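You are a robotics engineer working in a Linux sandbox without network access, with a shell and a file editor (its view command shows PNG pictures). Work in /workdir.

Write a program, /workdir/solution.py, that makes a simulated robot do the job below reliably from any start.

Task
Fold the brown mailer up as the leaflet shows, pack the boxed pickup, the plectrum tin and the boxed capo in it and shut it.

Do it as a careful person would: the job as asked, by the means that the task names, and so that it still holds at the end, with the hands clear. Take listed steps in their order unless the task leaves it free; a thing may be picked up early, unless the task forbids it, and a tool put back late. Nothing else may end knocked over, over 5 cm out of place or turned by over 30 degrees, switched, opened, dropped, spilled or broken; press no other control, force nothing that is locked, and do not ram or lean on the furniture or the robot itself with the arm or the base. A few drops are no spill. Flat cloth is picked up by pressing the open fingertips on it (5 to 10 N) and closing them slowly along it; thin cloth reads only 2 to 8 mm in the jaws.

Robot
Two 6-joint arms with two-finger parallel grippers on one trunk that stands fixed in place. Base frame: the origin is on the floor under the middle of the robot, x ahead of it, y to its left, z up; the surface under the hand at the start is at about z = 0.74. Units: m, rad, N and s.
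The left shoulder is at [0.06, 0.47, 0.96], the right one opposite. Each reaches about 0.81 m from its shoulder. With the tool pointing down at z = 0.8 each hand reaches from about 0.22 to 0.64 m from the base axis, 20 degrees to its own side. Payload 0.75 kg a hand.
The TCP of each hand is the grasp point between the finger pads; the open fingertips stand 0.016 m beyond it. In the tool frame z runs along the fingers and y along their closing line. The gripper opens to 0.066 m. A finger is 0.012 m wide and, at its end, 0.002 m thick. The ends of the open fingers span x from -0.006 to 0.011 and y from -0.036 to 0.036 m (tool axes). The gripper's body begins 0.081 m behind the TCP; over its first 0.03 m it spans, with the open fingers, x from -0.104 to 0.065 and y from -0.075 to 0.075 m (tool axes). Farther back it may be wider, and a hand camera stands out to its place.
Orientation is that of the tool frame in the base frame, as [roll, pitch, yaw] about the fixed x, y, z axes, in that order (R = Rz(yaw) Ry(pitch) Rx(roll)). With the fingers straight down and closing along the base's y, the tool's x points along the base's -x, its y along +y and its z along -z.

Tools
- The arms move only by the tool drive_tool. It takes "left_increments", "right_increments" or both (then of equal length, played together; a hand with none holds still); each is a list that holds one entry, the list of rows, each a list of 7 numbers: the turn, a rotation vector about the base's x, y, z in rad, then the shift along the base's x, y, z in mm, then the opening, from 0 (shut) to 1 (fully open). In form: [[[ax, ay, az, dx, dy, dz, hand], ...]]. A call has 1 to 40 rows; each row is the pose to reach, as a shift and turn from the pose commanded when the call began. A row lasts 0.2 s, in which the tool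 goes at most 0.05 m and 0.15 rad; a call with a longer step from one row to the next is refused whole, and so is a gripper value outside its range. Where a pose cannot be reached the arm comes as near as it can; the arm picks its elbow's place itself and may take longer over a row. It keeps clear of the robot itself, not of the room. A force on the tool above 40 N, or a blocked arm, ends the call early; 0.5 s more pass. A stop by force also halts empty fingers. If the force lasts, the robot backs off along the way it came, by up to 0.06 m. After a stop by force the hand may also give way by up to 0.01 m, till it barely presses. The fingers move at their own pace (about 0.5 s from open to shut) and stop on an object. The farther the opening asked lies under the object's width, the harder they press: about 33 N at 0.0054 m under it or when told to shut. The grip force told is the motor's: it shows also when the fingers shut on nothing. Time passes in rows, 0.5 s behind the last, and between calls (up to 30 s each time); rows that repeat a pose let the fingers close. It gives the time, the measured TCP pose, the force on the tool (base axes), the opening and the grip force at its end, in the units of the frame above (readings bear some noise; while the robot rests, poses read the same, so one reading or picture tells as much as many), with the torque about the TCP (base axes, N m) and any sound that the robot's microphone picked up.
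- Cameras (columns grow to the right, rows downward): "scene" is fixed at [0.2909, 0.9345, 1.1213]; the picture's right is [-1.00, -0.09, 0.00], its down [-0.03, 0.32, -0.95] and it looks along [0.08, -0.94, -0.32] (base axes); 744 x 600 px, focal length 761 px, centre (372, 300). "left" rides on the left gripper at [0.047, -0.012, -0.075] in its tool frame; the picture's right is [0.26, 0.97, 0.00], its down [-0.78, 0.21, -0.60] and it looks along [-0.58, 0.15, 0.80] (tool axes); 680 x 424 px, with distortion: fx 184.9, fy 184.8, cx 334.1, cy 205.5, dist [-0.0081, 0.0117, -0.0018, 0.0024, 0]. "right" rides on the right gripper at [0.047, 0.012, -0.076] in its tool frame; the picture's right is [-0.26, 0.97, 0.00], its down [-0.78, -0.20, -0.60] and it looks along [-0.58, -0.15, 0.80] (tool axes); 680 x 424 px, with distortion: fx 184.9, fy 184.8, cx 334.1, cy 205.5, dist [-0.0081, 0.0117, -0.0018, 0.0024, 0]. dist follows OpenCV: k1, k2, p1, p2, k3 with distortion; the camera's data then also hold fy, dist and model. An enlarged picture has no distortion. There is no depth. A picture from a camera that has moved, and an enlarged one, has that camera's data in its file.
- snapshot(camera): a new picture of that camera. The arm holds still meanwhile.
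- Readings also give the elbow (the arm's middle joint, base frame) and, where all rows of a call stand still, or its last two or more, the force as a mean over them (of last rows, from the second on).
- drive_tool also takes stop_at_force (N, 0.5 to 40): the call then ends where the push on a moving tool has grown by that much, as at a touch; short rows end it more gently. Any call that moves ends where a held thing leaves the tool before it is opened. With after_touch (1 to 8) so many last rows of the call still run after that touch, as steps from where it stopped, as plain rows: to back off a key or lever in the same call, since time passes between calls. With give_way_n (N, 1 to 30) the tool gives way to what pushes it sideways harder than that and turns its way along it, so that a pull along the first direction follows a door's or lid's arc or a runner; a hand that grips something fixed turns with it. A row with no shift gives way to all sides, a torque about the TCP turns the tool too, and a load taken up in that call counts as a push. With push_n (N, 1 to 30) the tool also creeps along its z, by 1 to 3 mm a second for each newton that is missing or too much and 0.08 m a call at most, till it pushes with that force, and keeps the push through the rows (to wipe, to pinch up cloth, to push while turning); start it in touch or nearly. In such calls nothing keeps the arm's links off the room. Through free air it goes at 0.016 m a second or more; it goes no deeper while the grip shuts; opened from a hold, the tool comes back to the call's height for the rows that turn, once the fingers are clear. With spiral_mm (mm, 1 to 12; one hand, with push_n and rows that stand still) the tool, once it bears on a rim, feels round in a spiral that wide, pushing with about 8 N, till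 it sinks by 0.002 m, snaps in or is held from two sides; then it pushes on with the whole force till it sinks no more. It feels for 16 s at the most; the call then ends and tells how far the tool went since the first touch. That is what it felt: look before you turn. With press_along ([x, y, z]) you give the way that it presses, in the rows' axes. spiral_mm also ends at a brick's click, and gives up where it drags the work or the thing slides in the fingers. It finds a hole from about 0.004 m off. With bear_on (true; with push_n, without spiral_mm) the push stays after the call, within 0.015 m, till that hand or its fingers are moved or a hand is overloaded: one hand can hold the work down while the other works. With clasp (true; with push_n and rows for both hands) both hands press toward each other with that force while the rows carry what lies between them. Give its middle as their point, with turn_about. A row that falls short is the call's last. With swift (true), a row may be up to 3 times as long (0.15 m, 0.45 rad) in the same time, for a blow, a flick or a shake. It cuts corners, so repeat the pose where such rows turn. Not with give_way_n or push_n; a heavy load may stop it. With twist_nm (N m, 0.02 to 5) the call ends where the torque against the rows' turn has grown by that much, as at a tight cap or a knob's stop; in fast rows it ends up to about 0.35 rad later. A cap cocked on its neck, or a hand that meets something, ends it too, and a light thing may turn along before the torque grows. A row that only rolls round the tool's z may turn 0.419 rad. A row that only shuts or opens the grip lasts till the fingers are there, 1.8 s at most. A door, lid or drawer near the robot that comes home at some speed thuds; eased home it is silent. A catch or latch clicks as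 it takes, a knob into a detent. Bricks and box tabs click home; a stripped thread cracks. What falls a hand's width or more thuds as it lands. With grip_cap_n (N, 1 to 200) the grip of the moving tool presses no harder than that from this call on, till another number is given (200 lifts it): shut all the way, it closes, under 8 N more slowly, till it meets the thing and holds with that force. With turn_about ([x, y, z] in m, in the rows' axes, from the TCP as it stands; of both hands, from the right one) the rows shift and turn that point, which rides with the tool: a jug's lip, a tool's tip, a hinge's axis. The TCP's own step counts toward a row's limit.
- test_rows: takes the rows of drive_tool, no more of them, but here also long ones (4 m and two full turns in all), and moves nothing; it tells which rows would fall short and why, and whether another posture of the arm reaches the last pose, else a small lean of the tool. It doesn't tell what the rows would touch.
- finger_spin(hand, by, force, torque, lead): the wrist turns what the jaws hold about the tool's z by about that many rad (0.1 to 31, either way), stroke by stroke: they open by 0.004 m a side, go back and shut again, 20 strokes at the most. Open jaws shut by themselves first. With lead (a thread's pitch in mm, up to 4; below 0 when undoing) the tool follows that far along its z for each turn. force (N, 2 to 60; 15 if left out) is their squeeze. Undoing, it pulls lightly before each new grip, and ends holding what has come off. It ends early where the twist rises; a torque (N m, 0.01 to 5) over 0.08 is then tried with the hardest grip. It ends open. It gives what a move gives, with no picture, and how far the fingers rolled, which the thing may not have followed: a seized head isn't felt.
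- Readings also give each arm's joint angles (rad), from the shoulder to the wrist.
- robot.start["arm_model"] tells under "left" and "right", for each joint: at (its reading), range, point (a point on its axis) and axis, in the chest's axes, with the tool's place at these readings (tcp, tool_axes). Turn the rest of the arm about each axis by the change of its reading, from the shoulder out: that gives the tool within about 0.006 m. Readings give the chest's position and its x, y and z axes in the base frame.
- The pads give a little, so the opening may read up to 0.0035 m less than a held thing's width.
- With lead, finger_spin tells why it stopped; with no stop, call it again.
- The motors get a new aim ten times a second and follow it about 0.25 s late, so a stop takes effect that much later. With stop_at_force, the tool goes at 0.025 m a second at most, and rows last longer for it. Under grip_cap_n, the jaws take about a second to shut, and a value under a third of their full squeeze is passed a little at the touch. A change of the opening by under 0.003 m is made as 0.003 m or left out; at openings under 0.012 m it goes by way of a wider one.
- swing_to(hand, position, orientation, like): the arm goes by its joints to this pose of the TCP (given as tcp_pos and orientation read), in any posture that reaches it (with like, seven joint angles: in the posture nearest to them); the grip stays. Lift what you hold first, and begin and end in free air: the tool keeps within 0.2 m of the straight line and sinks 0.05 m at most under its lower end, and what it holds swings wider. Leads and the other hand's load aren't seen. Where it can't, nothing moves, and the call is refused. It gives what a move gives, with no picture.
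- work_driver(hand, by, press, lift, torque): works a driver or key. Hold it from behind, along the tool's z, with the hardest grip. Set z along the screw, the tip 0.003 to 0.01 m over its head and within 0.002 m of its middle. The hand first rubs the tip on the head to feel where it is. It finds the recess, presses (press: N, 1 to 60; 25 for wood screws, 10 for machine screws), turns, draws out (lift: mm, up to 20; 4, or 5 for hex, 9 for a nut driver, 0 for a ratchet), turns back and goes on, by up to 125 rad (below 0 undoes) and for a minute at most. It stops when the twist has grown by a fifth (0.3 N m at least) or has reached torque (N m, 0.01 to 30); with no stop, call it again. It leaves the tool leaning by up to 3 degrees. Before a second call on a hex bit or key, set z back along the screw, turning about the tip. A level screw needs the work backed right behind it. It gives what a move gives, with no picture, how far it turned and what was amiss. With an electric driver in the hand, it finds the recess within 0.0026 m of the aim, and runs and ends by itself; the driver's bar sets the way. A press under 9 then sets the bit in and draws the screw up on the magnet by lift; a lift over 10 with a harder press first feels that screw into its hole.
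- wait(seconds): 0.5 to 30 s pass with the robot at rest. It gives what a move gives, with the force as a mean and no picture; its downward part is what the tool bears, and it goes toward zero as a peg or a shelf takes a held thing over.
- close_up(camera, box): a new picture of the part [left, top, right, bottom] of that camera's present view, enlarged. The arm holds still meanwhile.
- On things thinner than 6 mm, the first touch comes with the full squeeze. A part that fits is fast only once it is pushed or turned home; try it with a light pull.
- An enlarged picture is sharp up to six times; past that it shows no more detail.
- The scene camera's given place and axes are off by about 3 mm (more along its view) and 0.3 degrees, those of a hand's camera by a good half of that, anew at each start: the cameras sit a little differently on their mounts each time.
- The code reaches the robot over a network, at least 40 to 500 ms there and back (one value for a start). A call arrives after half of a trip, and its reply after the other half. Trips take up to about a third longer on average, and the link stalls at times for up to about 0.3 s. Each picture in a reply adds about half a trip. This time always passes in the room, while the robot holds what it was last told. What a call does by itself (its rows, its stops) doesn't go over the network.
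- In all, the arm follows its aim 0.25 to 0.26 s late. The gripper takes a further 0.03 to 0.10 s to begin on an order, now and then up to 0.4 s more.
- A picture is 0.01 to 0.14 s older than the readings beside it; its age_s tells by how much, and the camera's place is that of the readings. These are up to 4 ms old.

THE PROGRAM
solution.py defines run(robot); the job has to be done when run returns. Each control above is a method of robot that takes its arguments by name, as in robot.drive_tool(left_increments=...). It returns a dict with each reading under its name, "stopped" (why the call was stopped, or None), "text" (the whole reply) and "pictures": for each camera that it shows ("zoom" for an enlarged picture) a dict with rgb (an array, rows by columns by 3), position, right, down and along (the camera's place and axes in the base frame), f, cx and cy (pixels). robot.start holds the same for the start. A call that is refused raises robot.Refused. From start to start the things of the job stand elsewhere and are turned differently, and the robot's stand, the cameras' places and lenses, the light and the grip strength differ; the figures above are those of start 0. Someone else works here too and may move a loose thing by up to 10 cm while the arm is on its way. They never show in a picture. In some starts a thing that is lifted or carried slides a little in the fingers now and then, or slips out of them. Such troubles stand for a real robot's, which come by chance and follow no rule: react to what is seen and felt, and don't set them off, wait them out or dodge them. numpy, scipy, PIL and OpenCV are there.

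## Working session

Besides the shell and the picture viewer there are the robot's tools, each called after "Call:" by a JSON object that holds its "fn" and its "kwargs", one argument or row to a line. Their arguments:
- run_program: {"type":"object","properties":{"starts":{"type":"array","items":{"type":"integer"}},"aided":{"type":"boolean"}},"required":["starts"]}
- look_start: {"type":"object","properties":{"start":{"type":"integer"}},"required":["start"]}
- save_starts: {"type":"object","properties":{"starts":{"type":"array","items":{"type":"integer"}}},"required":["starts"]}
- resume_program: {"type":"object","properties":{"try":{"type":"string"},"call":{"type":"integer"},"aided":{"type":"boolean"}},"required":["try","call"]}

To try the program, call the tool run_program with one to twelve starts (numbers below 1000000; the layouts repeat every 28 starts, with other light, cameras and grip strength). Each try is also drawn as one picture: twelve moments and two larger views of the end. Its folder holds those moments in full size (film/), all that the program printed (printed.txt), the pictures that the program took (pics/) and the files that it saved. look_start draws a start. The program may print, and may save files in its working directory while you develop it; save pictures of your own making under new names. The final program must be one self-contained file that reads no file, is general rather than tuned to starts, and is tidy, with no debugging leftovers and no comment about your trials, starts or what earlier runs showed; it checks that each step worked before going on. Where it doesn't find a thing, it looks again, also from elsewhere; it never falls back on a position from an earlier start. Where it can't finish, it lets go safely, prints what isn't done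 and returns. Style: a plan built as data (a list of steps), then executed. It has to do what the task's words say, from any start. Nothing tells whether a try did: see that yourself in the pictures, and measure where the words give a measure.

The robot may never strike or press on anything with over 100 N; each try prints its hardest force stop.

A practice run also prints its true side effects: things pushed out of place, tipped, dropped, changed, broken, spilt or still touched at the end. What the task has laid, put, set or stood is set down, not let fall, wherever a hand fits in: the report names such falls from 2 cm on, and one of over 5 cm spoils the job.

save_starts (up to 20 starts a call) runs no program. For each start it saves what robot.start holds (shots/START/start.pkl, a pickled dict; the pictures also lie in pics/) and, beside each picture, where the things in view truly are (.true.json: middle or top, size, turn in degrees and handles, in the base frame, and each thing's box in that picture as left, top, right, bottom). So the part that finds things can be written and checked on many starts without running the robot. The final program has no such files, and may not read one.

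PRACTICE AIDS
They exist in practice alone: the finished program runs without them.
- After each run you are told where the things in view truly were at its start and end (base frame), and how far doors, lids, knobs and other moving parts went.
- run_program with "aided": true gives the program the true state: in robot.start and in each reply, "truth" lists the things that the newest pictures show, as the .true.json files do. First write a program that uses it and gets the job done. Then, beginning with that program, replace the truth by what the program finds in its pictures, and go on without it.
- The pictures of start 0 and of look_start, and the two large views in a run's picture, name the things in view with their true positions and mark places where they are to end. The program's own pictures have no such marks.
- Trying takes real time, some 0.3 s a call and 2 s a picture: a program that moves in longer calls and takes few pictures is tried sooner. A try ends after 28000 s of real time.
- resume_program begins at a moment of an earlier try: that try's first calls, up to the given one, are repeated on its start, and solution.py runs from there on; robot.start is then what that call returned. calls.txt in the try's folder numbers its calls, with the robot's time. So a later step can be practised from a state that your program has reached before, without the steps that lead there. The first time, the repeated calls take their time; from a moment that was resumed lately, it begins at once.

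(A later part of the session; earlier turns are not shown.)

```bash
cd /workdir; cat src/f_job.py src/g_stroke.py
```

```text
# ------------------------------------------------------------------ moving and looking

class Job:
    """The robot, and what it knows of the things on the table."""

    def __init__(self, robot):
        self.robot, self.rig = robot, Rig(robot)
        self.arms = self.rig.arms
        self.cameras = {name: View(robot.start["pictures"][name], arm)
                        for name, arm in self.arms.items()}
        self.random = np.random.default_rng(1)
        self.mailer, self.last_seen, self.doubtful = None, None, ()
        self.things, self.way_back = {}, []
        self.holding = dict.fromkeys(SIDES)
        self.calibrated, self.board_home = False, None
        self.clicks, self.locked, self.packed = Counter(), set(), set()

    def standing(self, name):
        arm = self.arms[name]
        return balls(arm, arm.goal, arm.way.gap)

    def parked(self, name):
        return balls(self.arms[name], PARKED, JAWS)

    def room(self, name):
        blocks = FURNITURE + list(self.things.values())
        for error in (0, -16, 16)[:3 if self.doubtful else 1] if self.mailer else ():
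            blocks += panel_blocks(self.mailer.but(
                {crease: self.mailer[crease] + error for crease in self.doubtful}))
        return Room(self.arms[name], self.arms[OTHER[name]], blocks)

    def travel(self, name, q, gap=JAWS, rest=2):
        arm = self.arms[name]
        if arm.goal[4] * q[4] < 0:
            self.travel(name, REARED[np.sign(arm.goal[4])], arm.way.gap, rest=0)
            self.rig.swing(name, REARED[np.sign(q[4])])
        route = self.room(name).route(arm.goal, q, max(gap, arm.way.gap))
        arm.bias = np.zeros(6)
        self.rig.play({name: arm.jointwise(route, gap)}, rest)
        if np.abs(arm.goal - arm.joints).max() > 0.1:
            self.rig.swing(name, q)

    def park(self, name):
        if np.abs(self.arms[name].goal - PARKED).max() > 0.01:
            self.travel(name, PARKED, rest=0)

    def snap(self, name):
        other = self.arms[OTHER[name]]
        return View(self.robot.snapshot(camera=name)["pictures"][name], self.arms[name],
                    balls(other, other.joints, other.gap))

    def view_from(self, name, q):
        self.travel(name, q, rest=3)
        return self.snap(name)

    def viewpoints(self, name, target, distances, scatter, count):
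        """Free postures in which a hand's camera faces a target."""
        arm, room, found = self.arms[name], self.room(name), []
        for _ in range(count * 25):
            azimuth, closing = self.random.uniform(0, 360, 2)
            rot = attitude(azimuth, self.random.uniform(0, 50), closing)
            eye = (target + self.random.normal(0, scatter, 3) * vec(1, 1, 0)
                   - rot[:, 2] * self.random.uniform(*distances))
            q = arm.solve(Way(eye + rot @ (TIP - self.cameras[name].mount[0]), rot))
            if (q is not None and q[4] > 0.4 and abs(q[3]) < 1.7 and abs(q[5]) < 2.2
                    and 0.5 < q[2] < 2.45 and room.clearance(q, JAWS) > 40):
                found.append(q)
                if len(found) == count:
                    break
        return found

    def overview(self, name, x, y):
        return name, self.arms[name].solve(Way(vec(x, y, 990), attitude(90 * SIDES[name], 20, 90)))

    def glances(self, creases, count):
        """Postures of the free hands that together tell most about the mailer and some creases."""
        m, options = self.mailer, []
        target = np.mean([m.point(0, 0, 30)] + [m.on(name, *PANELS[name].outline.mean(axis=0))
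                                                for name in creases], axis=0)
        wanted = {"x": 1.0, "y": 1.0, "yaw": 0.5, **dict.fromkeys(creases, 1.0)}
        for name in SIDES:
            hidden = self.standing(OTHER[name]) if self.holding[OTHER[name]] else ()
            for q in [] if self.holding[name] else self.viewpoints(name, target, (190, 320), 30, 24):
                options.append((name, q, self.cameras[name].imagined(q, hidden).tells(m, wanted)))
        chosen, known = [], np.eye(len(wanted)) / 200
        while options and len(chosen) < count:
            name, q, told = options.pop(int(np.argmin(
                [np.trace(np.linalg.inv(known + told)) for _, _, told in options])))
            options = [option for option in options
                       if option[0] != name or np.abs(option[1] - q).max() > 0.5]
            chosen.append((name, q))
            known = known + told
        return chosen

    def look_round(self, glances):
        """Views from some postures, by one hand after the other; both end parked."""
        views = []
        for name in sorted(SIDES, key=lambda name: -np.abs(self.arms[name].goal - PARKED).max()):
            if not self.holding[name]:
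                views += [self.view_from(name, q) for hand, q in glances if hand == name]
                self.park(name)
        return views

    def loose(self):
        """The creases whose angles can change and be seen."""
        held = ["front", "back"] if self.locked else []
        held += [f"{side} {part}" for side in self.locked
                 for part in ("front ear", "back ear", "outer", "inner")]
        return [crease for crease in CREASES if crease not in held and "top" not in crease]

    def guesses(self, creases):
        """States to start from: what is expected, what was last seen, and what springs open."""
        m = self.mailer
        guesses = [m, self.last_seen.moved(m.place)]
        for side in SIDES:
            if side + " outer" in creases and m[side + " outer"] > 30:
                guesses += [m.but({side + " outer": outer, side + " top": 0.6 * inner,
                                   side + " inner": inner}) for outer, inner in ((48, 70), (0, 0))]
        return guesses

    def inspect(self, *creases):
        """Look at the mailer, to learn its place and the angles of some creases."""
        views, loose = [], self.loose()
        self.doubtful = wanted = doubts = [crease for crease in creases if crease in loose]
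        guesses = self.guesses(wanted)
        for count in (3, 2, 3):
            views += self.look_round(self.glances(doubts, count))
            self.mailer, doubts = interpret(views, guesses, wanted, loose)
            if agreement(views, self.mailer) < 0.55:
                self.doubtful = wanted = doubts = loose
            elif not doubts or len(views) > 3:
                break
            guesses = [self.mailer] + guesses
        if agreement(views, self.mailer) < 0.4:
            raise Failed("the mailer does not look as it should")
        self.doubtful, self.last_seen = (), self.mailer

    def confirm(self, view):
        """Make sure that the mailer has not been moved while a hand was on its way."""
        if (not any(self.holding.values()) and view.edges(self.mailer).worth.sum() > 25
                and agreement([view], self.mailer) < 0.13):
            raise Failed("the mailer is no longer where it was")

    def look_at(self, name, points, distances):
        """Two views by one hand that show as many as can be of some points, from steeply above."""
        def shown(q):
            view = self.cameras[name].imagined(q)
            sight = points - view.pose()[0]
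            open_to_view = cast(self.mailer.frames(), view.pose()[0], sight)[1] > 0.97
            return view.sample(view.free, view.project(points)[None])[0] * open_to_view * units(sight)[:, 2] ** 2

        options = [(q, shown(q)) for q in self.viewpoints(name, points.mean(axis=0), distances, 35, 60)]
        glances, need = [], np.ones(len(points))
        while options and len(glances) < 2:
            q, seen = max(options, key=lambda option: option[1] @ need)
            options = [option for option in options if np.abs(option[0] - q).max() > 0.5]
            glances.append((name, q))
            need = need * (1 - 0.7 * seen)
        return self.look_round(glances)

    def floor(self, place):
        """The height above the table of what a thing at some place would rest on."""
        board = self.things.get("board")
        if board and np.all(np.abs((place - board.centre) @ board.rot)[:2] < board.half[:2]):
            return 2 * board.half[2]
        return CARD if inside(self.mailer, place) else 0.0

    def locate(self, names, *expected):
        """Find things: among some points, or else all over the table and in the mailer."""
        def area(xs, ys):
            return np.array([(x, y, TABLE) for x in np.linspace(*xs, 6) for y in np.linspace(*ys, 6)])

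        searches = [("right", points, (210, 300)) for points in expected] + [
            ("right", area((230, 560), (-400, -60)), (280, 380)),
            ("right", interior(self.mailer), (210, 300)),
            ("right", area((230, 620), (-500, -200)), (240, 340)),
            ("left", area((230, 600), (-50, 350)), (280, 380))]
        for search in searches:
            views = self.look_at(*search)
            for name in names if views else ():
                block, score = find_thing(views, name, (lambda _: 0.0) if name == "board" else self.floor)
                if score > 0.58:
                    self.things[name] = block
                    names = [other for other in names if other != name]
            if not names:
                return
        raise Failed(f"the {names[0]} is not in view")


def inside(mailer, place):
    return np.all(np.abs(mailer.local(place)[:2]) < (55, 85))


def interior(mailer):
    return np.array([mailer.point(u, v, 20) for u in (-48, 0, 48) for v in (-70, -25, 25, 70)])


def survey(job):
    """Find the flat blank, and learn from views of it where both hands truly are."""
    arms, views, score = list(job.arms.values()), [], 0
    for arm in arms:
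        arm.offset = np.zeros(6)
        job.rig.swing(arm.name, PARKED)
    for name, x, y in (("left", 300, 200), ("left", 420, 280), ("right", 330, -60)):
        if score < 0.45:
            views += job.look_round([job.overview(name, x, y)])
            blank, score = find_blank(views)
    if score < 0.45:
        raise Failed("the mailer is not in view")
    job.mailer = blank
    job.mailer = fit(views, job.mailer, PLACE, (24, 18, 14, 10, 7, 5), arms)
    for name, side in SIDES.items():
        options = [q for q in job.viewpoints(name, job.mailer.point(40, 40 * side - 20, 0),
                                             (180, 280), 50, 90)
                   if job.cameras[name].imagined(q).edges(job.mailer).outline.sum() > 170]
        taken = [max(options, key=lambda q: job.arms[name].tip(q)[0][2])]
        while len(taken) < 8:
            taken.append(max(options, key=lambda q: min(
                np.linalg.norm((q - other) * vec(2, 2, 2, 1.3, 1.3, 0.6)) for other in taken)))
        while taken:
            q = taken.pop(0)
            views.append(job.view_from(name, q))
            job.arms[name].camera_shift = camera_shift([v for v in views if v.arm.name == name])
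            job.mailer = fit(views, job.mailer, PLACE, (24, 16, 10, 6, 4, 3), arms)
            taken.sort(key=lambda other: np.abs(other - q).max())
        job.park(name)
    for arm in arms:
        arm.way = Way(*arm.tip(arm.goal), JAWS)
    if np.percentile([agreement([view], job.mailer) for view in views], 15) < 0.5:
        raise Failed("the views of the blank do not agree")
    job.calibrated, job.last_seen = True, job.mailer
# ------------------------------------------------------------------ strokes

# One moment of a stroke: the hand's way point, the mailer as it should then be, and whether
# the stroke pauses there for something else to happen.
Moment = namedtuple("Moment", "way mailer pause", defaults=(False,))
Choice = namedtuple("Choice", "score name stroke start swept")
HALF_ROLL = np.diag([-1.0, -1.0, 1.0])
SLACK = 6  # by so much the balls around an arm may overlap what they are kept from
STIFF = 335  # nearer than this to its shoulder, an arm is too stiff to press gently


def at(mailer, place, rot, gap=0.0, finger=0, force=(0, 0, 0)):
    """A moment with the fingertips, or that of one finger, at a place; all in the mailer's axes."""
    rot = mailer.rot @ rot
    pos = mailer.point(*place) - rot[:, 1] * finger * gap / 2
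    return Moment(Way(pos, rot, gap, mailer.rot @ vec(*force)), mailer)


def grip(mailer, panel, u, v, heading, gap=0.0, force=(0, 0, 0), back=0.0):
    """A moment with the jaws about a panel; the hand lies towards a heading on the flat blank."""
    axes = mailer.axes(panel)
    z = -axes @ vec(cosd(heading), sind(heading), 0)
    rot = np.stack([np.cross(axes[:, 2], z), axes[:, 2], z], axis=1)
    return Moment(Way(mailer.on(panel, u, v) - z * back, rot, gap, mailer.rot @ vec(*force)), mailer)


def slowly(moments, speed=25.0):
    return [moment._replace(way=moment.way._replace(speed=speed)) for moment in moments]


def stay(moment, seconds=0.8):
    return moment._replace(way=moment.way._replace(stay=seconds))


def pause(moment):
    return moment._replace(pause=True)


def rate(arm, stroke, bent, others, around, spared):
    """A stroke with the room (mm) that an arm has all along it, or None if there is none."""
    postures = []
    for moment in stroke:
        q = arm.solve(moment.way, bent)
        if q is None or (postures and np.abs(q - postures[-1]).max() > 1.3):
            return None
        postures.append(q)
    postures, swept = np.array(postures), []
    worst = 120 * min((postures - arm.limits[0]).min(), (arm.limits[1] - postures).min(),
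                      (postures[:, 2].min() - arm.crook - 0.13) * 0.6,
                      (np.abs(postures[:, 4]).min() - 0.2) * 0.6)
    for q, moment in zip(postures, stroke):
        spheres = balls(arm, q, moment.way.gap)
        panels = panel_blocks(moment.mailer)
        below = stack(FURNITURE[:1] + panels)
        worst = min(worst, from_blocks(spheres, around).min(), from_balls(spheres, others).min(),
                    from_blocks(spheres[2 * len(FINGER_BALLS):], below).min() + 3,
                    *(from_blocks(spheres, stack([panels[NAMES.index(name)]])).min() - 6
                      for name in spared))
        if worst < -SLACK:
            return None
        swept.append(spheres)
    return Choice(worst, arm.name, stroke, postures[0], np.array(swept))


def choices(job, name, strokes, others=None, handled=(), spared=(), enough=14):
    """The strokes that an arm has room for, best first; earlier ones are preferred.

    It may come near the things that it handles; even its fingers keep off the spared panels.
    """
    others = job.standing(OTHER[name]) if others is None else others
    around = stack(FURNITURE[1:] + [job.things[key] for key in job.things if key not in handled])
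    found = []
    for rank, stroke in enumerate(strokes):
        rolled = [moment._replace(way=moment.way._replace(rot=moment.way.rot @ HALF_ROLL))
                  for moment in stroke]
        for option, bent in itertools.product((stroke, rolled), (1, -1)):
            choice = rate(job.arms[name], option, bent, others, around, spared)
            if choice:
                twist = abs(choice.start[5]) / 3 + max(abs(choice.start[3]) - 2, 0) + 3 * (1 - bent)
                found.append(choice._replace(score=min(choice.score, 15) - 0.3 * rank - twist))
        if found and max(choice.score for choice in found) > enough - 0.3 * rank:
            break
    return sorted(found, key=lambda choice: -choice.score)


def best_choice(job, name, strokes, **wishes):
    for choice in choices(job, name, strokes, **wishes):
        return choice
    raise Failed(f"no room for the {name} hand")


def pairs(job, strokes, spared=()):
    """Strokes for both hands that leave them room when they pass each moment together, best first."""
    found = []
    for pair in itertools.product(*(
            choices(job, name, strokes[name], job.parked(OTHER[name]), (), spared, 99)[:12]
            for name in SIDES)):
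        apart = min(from_balls(*spheres).min() for spheres in zip(pair[0].swept, pair[1].swept))
        if apart > -SLACK:
            found.append((min(apart, 15) + sum(choice.score for choice in pair), pair))
    return [pair for _, pair in sorted(found, key=lambda entry: -entry[0])]


def best_pair(job, *alternatives):
    for strokes in alternatives:
        for pair in pairs(job, strokes):
            return pair
    raise Failed("no room for both hands")


def best_hold(job, name, options, tasks, spared):
    """The way of holding the mailer that leaves the other hand most room for its coming strokes."""
    works = [choices(job, OTHER[name], strokes, job.parked(name), enough=99) for strokes in tasks]
    best = Choice(-99, *[None] * 4)
    for rank, option in enumerate(options if all(works) else []):
        for hold in choices(job, name, [option], spared=spared):
            score = min(hold.score + 6, 15)
            for task in works:
                apart = [from_balls(hold.swept[-1], np.concatenate(work.swept)).min()
                         for work in task]
                score = min(score, max(min(work.score + 6, room) if room > -SLACK else -99
                                       for work, room in zip(task, apart)))
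            best = max(best, hold._replace(score=score - 0.03 * rank), key=lambda one: one.score)
        if best.score > 13:
            break
    if best.stroke is None:
        raise Failed(f"no room for the {name} hand to hold the mailer")
    return best


class Stroke:
    """A chosen stroke under way; making one takes the hand to its first moment."""

    def __init__(self, job, choice):
        self.job, self.name, self.moments = job, choice.name, choice.stroke[1:]
        job.travel(choice.name, choice.start, choice.stroke[0].way.gap)
        job.rig.trim(choice.name)
        self.view = job.snap(choice.name)
        job.confirm(self.view)

    def phase(self):
        """Take the moments up to the next pause."""
        end = next((i + 1 for i, moment in enumerate(self.moments) if moment.pause), None)
        phase, self.moments = self.moments[:end], self.moments[end:] if end else []
        return phase

    def shift(self, offset):
        self.moments = [moment._replace(way=moment.way._replace(pos=moment.way.pos + offset))
                        for moment in self.moments]

    def go(self):
        carry_on(self.job, self.name, self.phase())
        return self


def carry_on(job, name, moments):
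    """Follow moments of a stroke; if the other hand holds the mailer, it braces against them."""
    other = job.arms[OTHER[name]]
    stations = {name: job.arms[name].cartesian([moment.way for moment in moments])}
    if other.way.force[2] < 0 and job.holding[other.name]:
        yielding = rot_z(other.goal[0])[:, 1]
        stations[other.name] = [
            (other.goal, other.way._replace(
                force=UP * other.way.force[2] - 0.75 * yielding * (yielding @ way.force)))
            for _, way in stations[name]]
    job.rig.play(stations)
    job.mailer = moments[-1].mailer


def perform(job, name, strokes, **wishes):
    """Make the best of some strokes, up to its first pause."""
    return Stroke(job, best_choice(job, name, strokes, **wishes)).go()


def in_step(job, pair):
    """The hands make their strokes, passing each moment together; at a pause they catch up."""
    strokes = [Stroke(job, choice) for choice in pair]
    while strokes[0].moments:
        stations = {stroke.name: [] for stroke in strokes}
        for moments in zip(*[stroke.phase() for stroke in strokes]):
            legs = [(job.arms[name], [moment.way], part[-1] if part else None)
                    for (name, part), moment in zip(stations.items(), moments)]
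            count = max(len(arm.cartesian(ways, start)) for arm, ways, start in legs)
            for arm, ways, start in legs:
                stations[arm.name] += arm.cartesian(ways, start, count)
        job.rig.play(stations)
        job.mailer = moments[0].mailer
        if moments[0].pause:
            catch_up(job, *SIDES)


def catch_up(job, *names):
    """Aim beyond the goal by as much as the soft arms have fallen short of it along the table."""
    stations = {}
    for arm in (job.arms[name] for name in names):
        lag = (arm.way.pos - arm.tip()[0]) * vec(1, 1, 0)
        lag *= 12 / max(np.linalg.norm(lag), 12)
        stations[arm.name] = arm.cartesian([arm.way._replace(pos=arm.way.pos + lag)], least=5)
    job.rig.play(stations, rest=2)


def let_go(job, name):
    """Ease off, open jaws that are pinching, and draw the hand back along its fingers."""
    if job.holding[name]:
        arm = job.arms[name]
        way = arm.way._replace(force=np.zeros(3))
        wide = min(max(way.gap, 36.0, arm.gap + 8), JAWS)
        opened = way if job.holding[name] == "table" else way._replace(gap=wide)
        job.holding[name] = None
        for back in (-way.rot[:, 2] * 45, UP * 45, UP * 0):
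            with suppress(Failed):
                job.rig.follow(name, way, opened, opened._replace(pos=way.pos + back), rest=0)
                break
    job.park(name)
```

```bash
cd /workdir; cat src/h_fold.py src/i_pack.py
```

```text
# ------------------------------------------------------------------ strokes that hold and move

def anchors(m, name, places, press, later):
    """Ways to press the mailer down at one of some places, while it takes some later shapes."""
    for (u, v), lean, turn, across in itertools.product(
            places, (30, 42, 15, 52), (0, -25, 25, -50, 50), (1, 0)):
        azimuth = bearing(shoulder_of(name) - m.point(u, v, 0)) - m["yaw"] + turn
        rot = attitude(azimuth, lean, azimuth + 90 * across)
        level = CARD + 5 * sind(lean) * across
        moments = [at(m, (u, v, level + height), rot, 24.0 * across, force=-UP * force)
                   for height, force in ((25, 0), (0, 0), (0, press))]
        yield moments[:2] + [pause(moments[2])] + [Moment(moments[2].way, shape) for shape in later]


def blank_drag(name, shapes, u, v, lean):
    """Press on the flat blank, and draw it through some places."""
    points = [shape.point(u, v, CARD + 5 * sind(lean) - 1) for shape in shapes]
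    azimuth = bearing(shoulder_of(name) - np.mean(points, axis=0))
    rot = attitude(azimuth, lean, azimuth + 90)
    pull = unit(points[-1] - points[0] + UP * 1e-6) * 1.8 - UP * 6
    return ([Moment(Way(points[0] + UP * rise, rot, 0.0, -UP * press), shapes[0])
             for rise, press in ((35, 0), (0, 0), (0, 6))]
            + [Moment(Way(point, rot, 0.0, pull), shape) for point, shape in zip(points, shapes)]
            + [Moment(Way(points[-1], rot, 0.0, pull, stay=0.8), shapes[-1], True)]
            + [Moment(Way(points[-1] + UP * rise, rot), shapes[-1]) for rise in (0, 35)])


def board_push(m, board, onward, distance, lean):
    """Open fingertips push on the middle of an edge of the board."""
    rot = attitude(bearing(onward), lean, bearing(onward) + 90)
    edge = vec(*board.centre[:2], TABLE + 3.5) - onward * (np.abs(onward @ board.rot) @ board.half)
    return [Moment(Way(edge + onward * (along - 6) + UP * rise, rot, JAWS, onward * push), m)
            for along, rise, push in ((-14, 50, 0), (-14, 0, 0), (0, 0, 0), (distance / 8, 0, 1.2),
                                      (distance, 0, 1.2), (distance - 14, 0, 0),
                                      (distance - 14, 50, 0))]


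def wall_top(m, side, v, slant, place):
    """Pinch the front wall from its top edge, set it upright at a place and press it down."""
    def moment(share, gap=0.0, back=0.0, press=0.0):
        shape = m.moved(place, share).but({"front": m["front"] + share * (90 - m["front"])})
        return grip(shape, "front", -100, v * SIDES[side], SIDES[side] * (180 - slant), gap,
                    -UP * press, back)

    return [moment(0, 40, 62), moment(0, 40), pause(moment(0)), moment(0.5), moment(1),
            moment(1, press=8)]


def wall_side(m, side, u, tilt, place):
    """Pinch a finished side wall from above, draw the mailer to a place and press it down."""
    def moment(share, height=42.0, gap=0.0, press=0.0):
        return at(m.moved(place, share), (u, 94.8 * SIDES[side], height),
                  about_v(-tilt) @ attitude(0, 0, 90), gap, force=-UP * press)

    return [moment(0, 88, 34), moment(0, 42, 34), moment(0), moment(0.5), pause(moment(1)),
            moment(1, press=8)]


def back_stop(m, side, lean, azimuth):
    """Shut fingers stand on the table behind the back wall, so that the mailer cannot slide."""
    s = SIDES[side]
    return slowly([at(m, (69 + away, 68 * s, height), attitude(azimuth * s, lean, azimuth * s),
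                      force=-UP * press) for away, height, press
                   in ((20, 30, 0), (12, 9, 0), (0, 7, 0), (0, 0, 0), (0, 0, 10))], 30)


# ------------------------------------------------------------------ strokes that fold the box

RELAXING = 30.0  # seconds for which a crease is held, so that it springs back less


def ear_lift(m, wall, side, lean, push):
    """A fingertip pushes on the edge of an ear that lies flat, and takes it up by friction."""
    s, ear = SIDES[side], f"{side} {wall} ear"
    u = 82 if wall == "back" else -82

    def moment(angle, outside, rise, share, press=0.0):
        turn = about_w(90 * s)
        rot = turn @ about_v(6 - 0.3 * angle) @ attitude(90, lean * s, 0)
        radial, onward = vec(cosd(angle), 0, sind(angle)), vec(-sind(angle), 0, cosd(angle))
        place = 56.4 * radial + vec(outside, 0, rise + 5 * sind(abs(lean)))
        force = onward * min(angle / 11, 1.3) * (share > 0) - radial * push * share - UP * press
        return at(m.but({ear: angle}), vec(u, 94.8 * s, 0) + turn @ place, rot, 56.0, 1, turn @ force)

    return ([moment(0, 5, 25, 0), moment(0, 5, 6, 0), moment(0, 5, 0, 0, 3),
             stay(moment(0, -1, 0, 1, 3)), stay(moment(0, -1, 0, 1))]
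            + slowly([moment(angle, -1 - angle / 15, 0, 1) for angle in (5, 12, 24, 36, 48)])
            + [stay(moment(48, -4.2, 0, 1), 0.6), moment(34, -3, 0, 0.6), moment(22, -2, 0, 0),
               moment(22, 9, 0, 0), moment(22, 9, 20, 0)])


def ear_raise(m, wall, side, slant, peak, bend):
    """Pinch an ear that stands a little off the table, and raise its wall by it."""
    s, ear, out = SIDES[side], f"{side} {wall} ear", 1 if wall == "back" else -1
    heading = np.degrees(np.arctan2(s * cosd(slant), out * sind(slant)))

    def moment(angle):
        lifting = np.interp(angle, (0, 15, 30, 50), (0, 4, 2.5, 2.5))
        shape = m.but({wall: angle, ear: np.interp(angle, (0, peak), (45, bend))})
        return grip(shape, ear, 106 * out, 120 * s, heading,
                    force=lifting * vec(-out * sind(angle), 0, cosd(angle)))

    held = moment(m[wall]).way
    lower = vec(*held.pos[:2], max(TABLE + 6 + 5 * abs(held.rot[2, 0]),
                                   m.on(ear, 106 * out, 120 * s)[2] - 14))
    return ([Moment(Way(lower + held.rot[:, 1] * 17 + m.rot[:, 1] * s * away + UP * rise,
                        held.rot, 34.0), m) for away, rise in ((42, 25), (42, 2), (8, 0))]
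            + [moment(angle) for angle in np.linspace(m[wall], peak, 5)])


def wing_over(m, side, slant, place):
    """Pinch a wing, draw the blank to a place by it, and fold the back wall far over."""
    s, peak = SIDES[side], 150

    def moment(shape, angle, lid=0.0, gap=0.0, back=0.0, press=0.0):
        return grip(shape.but({"back": angle, "lid": lid}), side + " wing", 210, 118 * s,
                    s * (90 - slant), gap, -UP * press, back)

    end, start, lid = m.moved(np.add(place, (9, -5, 0))), m["back"], m["lid"]
    beyond, there = (end.moved(end.point(u, 0, 0)[:2]) for u in (-7, -30))
    over = [moment(beyond.moved(there.point(0, 0, 0)[:2], share), angle, bent, press=press)
            for share, angle, bent, press in ((0.4, 80, 7, 0), (0.8, 98, 8, 0), (1, 116, 6, 2),
                                              (1, 134, 3, 3), (1, peak, 0, 4))]
    return ([moment(m, start, lid, 45, 55), moment(m, start, lid, 45), pause(moment(m, start, lid)),
             moment(m, 62), moment(beyond, 62), *over[:-1], pause(over[-1]),
             pause(moment(there, peak, 0, JAWS)), pause(moment(there, peak, 0, press=2))]
            + [moment(there, angle) for angle in (134, 114, 98)]
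            + [moment(end, 98), moment(end, 96, 0, 45), moment(end, 92, 0, 45, 55)])


def wall_upright(m, side, slant):
    """Pinch a wing, and set the back wall upright by it."""
    def moment(angle, gap=0.0, back=0.0):
        return grip(m.but({"back": angle}), side + " wing", 205, 124 * SIDES[side],
                    SIDES[side] * (90 - slant), gap, back=back)

    return [moment(m["back"], 45, 50), moment(m["back"], 45), moment(m["back"], 12),
            stay(moment(92 if m["back"] < 89 else 86, 12), 1.5), moment(89, 12), moment(89, 45),
            moment(89, 45, 50)]


def wall_press(m, lean, azimuth, closing):
    """Shut fingers press the back wall further over, where it lies nearly flat already."""
    def moment(angle, rise=0.0, press=0.0):
        shape = m.but({"back": angle, "lid": 0.0})
        return at(shape, shape.local(shape.on("back", 131, 15, -3.5)) + UP * rise,
                  attitude(azimuth, lean, closing), force=-UP * press)

    start = m["back"]
    return [moment(start, 45), pause(moment(start, 0, 2)),
            *slowly([stay(moment(161, 0, 3.5), RELAXING), pause(moment(start, 0, 2))], 30),
            moment(start, 45)]


def ear_in(m, wall, side, azimuths, lean, height, standoff):
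    """Shut fingers push an ear round the end of its standing wall, and beyond its place."""
    s, ear, out, peak = SIDES[side], f"{side} {wall} ear", 1 if wall == "back" else -1, 135

    def moment(angle, spare=0.0, away=0.0, rise=0.0, load=0.0):
        shape, reach = m.but({ear: angle}), np.interp(angle, (-40, 10), (47, 44)) + away
        azimuth = s * np.interp(angle, (-40, 10, peak), azimuths) + m["yaw"]
        pos = shape.on(ear, out * (61.5 + height), s * (94.8 + reach), -standoff - spare)
        return Moment(Way(vec(*pos[:2], TABLE + height + rise), attitude(azimuth, lean, azimuth + 90),
                          0.0, shape.axes(ear)[:, 2] * load), shape)

    start, rest = min(m[ear], 40) - 6, 0.6 * peak
    return ([moment(start, 8, 38, 25), moment(start, 8, 33, 3), moment(start, 5, rise=3)]
            + [moment(angle, rise=2, load=1.3) for angle in np.linspace(start + 15, peak, 7)]
            + [stay(moment(peak, rise=1, load=1.3), RELAXING)]
            + [moment(angle, load=0.5) for angle in np.linspace(peak, rest, 4)[1:]]
            + [moment(rest, 14), moment(rest, 40, rise=35)])


def flap_roll(m, side, u, tilt, spin):
    """Raise a side flap, roll it over the ears and squeeze it flat, first high up and then low.

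    One finger takes a flat flap from under its tip; the other takes one that is half rolled.
    """
    s = SIDES[side]
    outer, top, inner = (f"{side} {name}" for name in ("outer", "top", "inner"))

    def moment(angles, reach, lean, gap=0.0, load=0.0, rise=0.0):
        shape = m.but(dict(zip((outer, top, inner), angles)))
        if angles[0] > 60:
            shape = shape.but({f"{side} {wall} ear": 90 for wall in ("front", "back")})
        tip = shape.on(inner, u, s * (176.3 + reach), -2.5) + UP * rise
        rot = (about_v(-tilt) @ attitude(90 * s, lean, 90)
               @ about_w(np.interp(angles[0], (30, 90), (spin, 0))))
        return at(shape, m.local(tip), rot, gap, -s, shape.axes(inner)[:, 2] @ m.rot * load)

    def astride(height, lean, gap=0.0):
        return at(moment((90, 90, 90), 0, 0).mailer, (u, s * min(94.7, 99.5 - gap / 2), height),
                  about_v(-tilt) @ attitude(90 * s, lean, 90), gap)

    def outside(angle, spare=0.0, back=0.0, load=0.0):
        shape = m.but({outer: angle})
        rot = (about_v(-tilt) @ attitude(90 * s, np.interp(angle, (48, 88), (34, 14)), 90)
               @ about_w(np.interp(angle, (48, 88), (spin / 6, 0))))
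        tip = m.local(shape.on(outer, u, s * 152, -2.5 - spare)) - rot[:, 2] * back
        return at(shape, tip, rot, JAWS, s, shape.axes(outer)[:, 2] @ m.rot * load)

    if half_rolled(m, side):
        start = np.clip(m[outer], 48, 85)
        raising = ([outside(start, 8, 50), outside(start, 8)]
                   + [outside(angle, load=1.5) for angle in np.linspace(start, 88, 4)])
    else:
        raising = [moment((0, 0, 0), 91, 44, rise=45), pause(moment((0, 0, 0), 91, 44, rise=19)),
                   pause(moment((0, 0, 0), 50, 44, rise=19)), moment((16, 3, 3), 48, 44, load=0.8),
                   *(moment((angle, 6, 6), 48, lean, load=1)
                     for angle, lean in ((30, 44), (45, 40), (60, 36), (75, 31), (90, 26))),
                   moment((91, 25, 13), 46, 12, 30, 2.5), moment((91, 50, 13), 44, 4, 66, 2.8),
                   moment((91, 77, 13), 43, 0, 66, 3)]
    return raising + [stay(moment((91, 90, 30), 42, 0, 66, 2.5))] + slowly(
        [moment((91, 90, 52), 41, 0, 44, 2), moment((91, 90, 68), 39, 0, 30, 1), astride(38, 0, 25),
         astride(17, -4, 31), astride(16, -4)])


def half_rolled(m, side):
    return m[side + " top"] + m[side + " inner"] > 55
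# ------------------------------------------------------------------ strokes that pack and shut

GRASP = about_v(-16) @ attitude(0, 0, -90)
GRIP_HEIGHT = 5.5




def packing(m, block, v, turn, via):
    """Take a thing across its width, carry it low and set it down in the mailer.

    The hand turns by an angle at a place on its way, and near a side wall it leans inwards.
    """
    def held(share):
        lean = 12 * np.sign(v) * (1 if within else share)
        return m.rot @ about_w((share - 1) * turn) @ about_u(lean)

    def carrying(pos, share=1.0):
        return Moment(Way(pos, held(share) @ GRASP, speed=70), m)

    within = inside(m, block.centre)
    width, rot, back = 2 * block.half[1], held(1) @ GRASP, held(1) @ UP
    grasp = block.centre + held(0) @ vec(-4, 0, GRIP_HEIGHT - block.half[2])
    down = m.point(-4, v, CARD + block.half[1] * abs(held(1)[2, 1])) + back * GRIP_HEIGHT
    above = down + back * 86
    midway, beside = m.point(*via, 42), m.point(-20, -150, 42)
    gap = width + (9 if within else 20)
    taking = [Moment(Way(grasp + held(0) @ UP * (75 if within else 55), held(0) @ GRASP, gap), m),
              Moment(Way(grasp, held(0) @ GRASP, gap), m),
              Moment(Way(grasp, held(0) @ GRASP, speed=100, stay=1.2), m, True),
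              carrying(grasp + UP * 28, 0)]
    if within:
        way = [carrying(down + back * 28, share) for share in (0.25, 0.5, 0.75)]
        way.append(pause(carrying(down + back * 28)))
    else:
        way = [carrying(midway, share) for share in np.linspace(0, 0.85, 8)] + [
            carrying(pos, share) for pos, share in zip(
                np.linspace(midway, beside, 4)[1:], (0.9, 0.95, 1))]
        way = way[:-1] + [pause(way[-1]), carrying(vec(*beside[:2], above[2])), carrying(above)]
    return taking + way + [
        Moment(Way(down + back * 8, rot), m), Moment(Way(down, rot, 0.0, -UP * 2, 20, 0.4), m),
        Moment(Way(down, rot, width + 7, speed=100), m, True),
        Moment(Way(down + back * 30, rot, width + 7), m),
        Moment(Way(above + back * 10 - m.rot[:, 0] * 10, rot, width + 7), m)]


def tuck_fold(m, side, slant):
    """Pinch the tuck flap from its side, and turn it in while the lid stays where it is."""
    s, start, peak, rest = SIDES[side], m["tuck"], 126, 58

    def moment(angle, gap=0.0, back=0.0):
        return grip(m.but({"tuck": angle}), "tuck", 283, 56 * s, s * (90 - slant), gap, back=back)

    return ([moment(start, 40, 50), moment(start, 40)]
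            + [moment(angle) for angle in np.linspace(start, peak, 5)]
            + [stay(moment(peak), RELAXING / 2), moment((peak + rest) / 2), moment(rest), moment(rest, 26), moment(rest, 26, 50)])


def wings_fold(m, side, slant, peak):
    """For either hand: pinch a wing and turn it in, in turn with the other hand.

    The lid leans back meanwhile, so that the wings pass over the side walls.
    """
    def moment(right, left, lid, gap=0.0, back=0.0):
        shape = m.but({"right wing": right, "left wing": left, "lid": lid})
        return grip(shape, side + " wing", 200, 119 * SIDES[side], SIDES[side] * slant, gap,
                    back=back)

    right, left, lid, rest = m["right wing"], m["left wing"], m["lid"], 0.53 * peak
    return ([moment(right, left, lid, 40, 55), moment(right, left, lid, 40), moment(right, left, lid)]
            + [moment(angle, left, -6) for angle in np.linspace(right, peak, 5)[1:]]
            + [stay(moment(peak, left, -6), RELAXING), moment(75, left, -6)]
            + [moment(rest, angle, -6) for angle in np.linspace(left, peak, 5)]
            + [stay(moment(rest, peak, -6), RELAXING), moment(rest, 75, -6)]
            + [moment(rest, rest, 0, gap, back) for gap, back in ((0, 0), (26, 0), (26, 55))])


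def wings_squeeze(m, side, slant):
    """For either hand: roll a wing on, squeeze it flat against the lid and bend the lid by it.

    The finger slides towards the crease as it pushes, so that it does not shove the mailer away.
    """
    s, wing = SIDES[side], side + " wing"

    def moment(angle, gap, load=0.0, lid=m["lid"], back=0.0):
        shape = m.but({"right wing": angle, "left wing": angle, "lid": lid})
        rot = grip(shape, "lid", 0, 0, s * (90 - slant)).way.rot
        reach = np.interp(angle, (45, 97), (53, 38))
        tip = shape.on(wing, 200, (86.8 + reach) * s, -3 if gap else 1.5) - rot[:, 2] * back
        return Moment(Way(tip - rot[:, 1] * gap / 2, rot, gap, shape.axes(wing)[:, 2] * load), shape)

    start = min(m["right wing"], m["left wing"], 60) - 8
    return ([moment(start, 60, back=40), moment(start, 60), moment(72, 66, 1.2), moment(97, 66, 2.7),
             moment(120, 50, 3), moment(140, 36, 2), moment(156, 24, 1)]
            + slowly([moment(174, 0, lid=lid) for lid in np.linspace(m["lid"], 68, 4)]
                     + [moment(152, 26, lid=54), moment(122, 44, lid=40)], 70)
            + [moment(90, 52, lid=32), moment(90, 52, lid=32, back=45)])


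def lid_shut(m, v, lean):
    """Open jaws take the edge between lid and tuck flap, lead the flap in and press the lid home."""
    def moment(lid, tuck, on_lid=0.0, on_tuck=0.0, free=0.0, rise=0.0):
        shape = m.but({"lid": lid, "tuck": tuck})
        rear = shape.on("lid", 217, v, -2.5)
        span = (1 - free) * (rear - shape.on("tuck", 290, v, -2.5)) + free * JAWS * m.rot[:, 0]
        y, x, gap = unit(span), m.rot[:, 1], min(np.linalg.norm(span), JAWS)
        rot = np.stack([x, y, np.cross(x, y)], axis=1) @ about_v(lean)
        force = shape.axes("lid")[:, 2] * on_lid + shape.axes("tuck")[:, 2] * on_tuck
        return Moment(Way(rear - y * gap / 2 + UP * rise, rot, gap, force, 25), shape)

    lid, tuck = np.clip(m["lid"], 40, 50), m["tuck"]
    return [moment(lid, tuck, rise=45), moment(lid, tuck), moment(50, tuck + 8, 0.5, 0.4),
            moment(51, 80, 0.4, 1.6), moment(52, 100, 0.6, 2.8),
            stay(moment(52, 120, 1.0, 4.0)), moment(60, 120, 1.4, 4.0), moment(67, 116, 1.8, 3.6),
            moment(69, 108, 3, free=0.5), moment(72, 108, 3, free=1), moment(80, 100, 4, free=1),
            moment(90, 90, 5, free=1), stay(moment(91, 90, 10, free=1), 3),
            moment(90, 90, free=1), moment(90, 90, free=1, rise=45)]
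```

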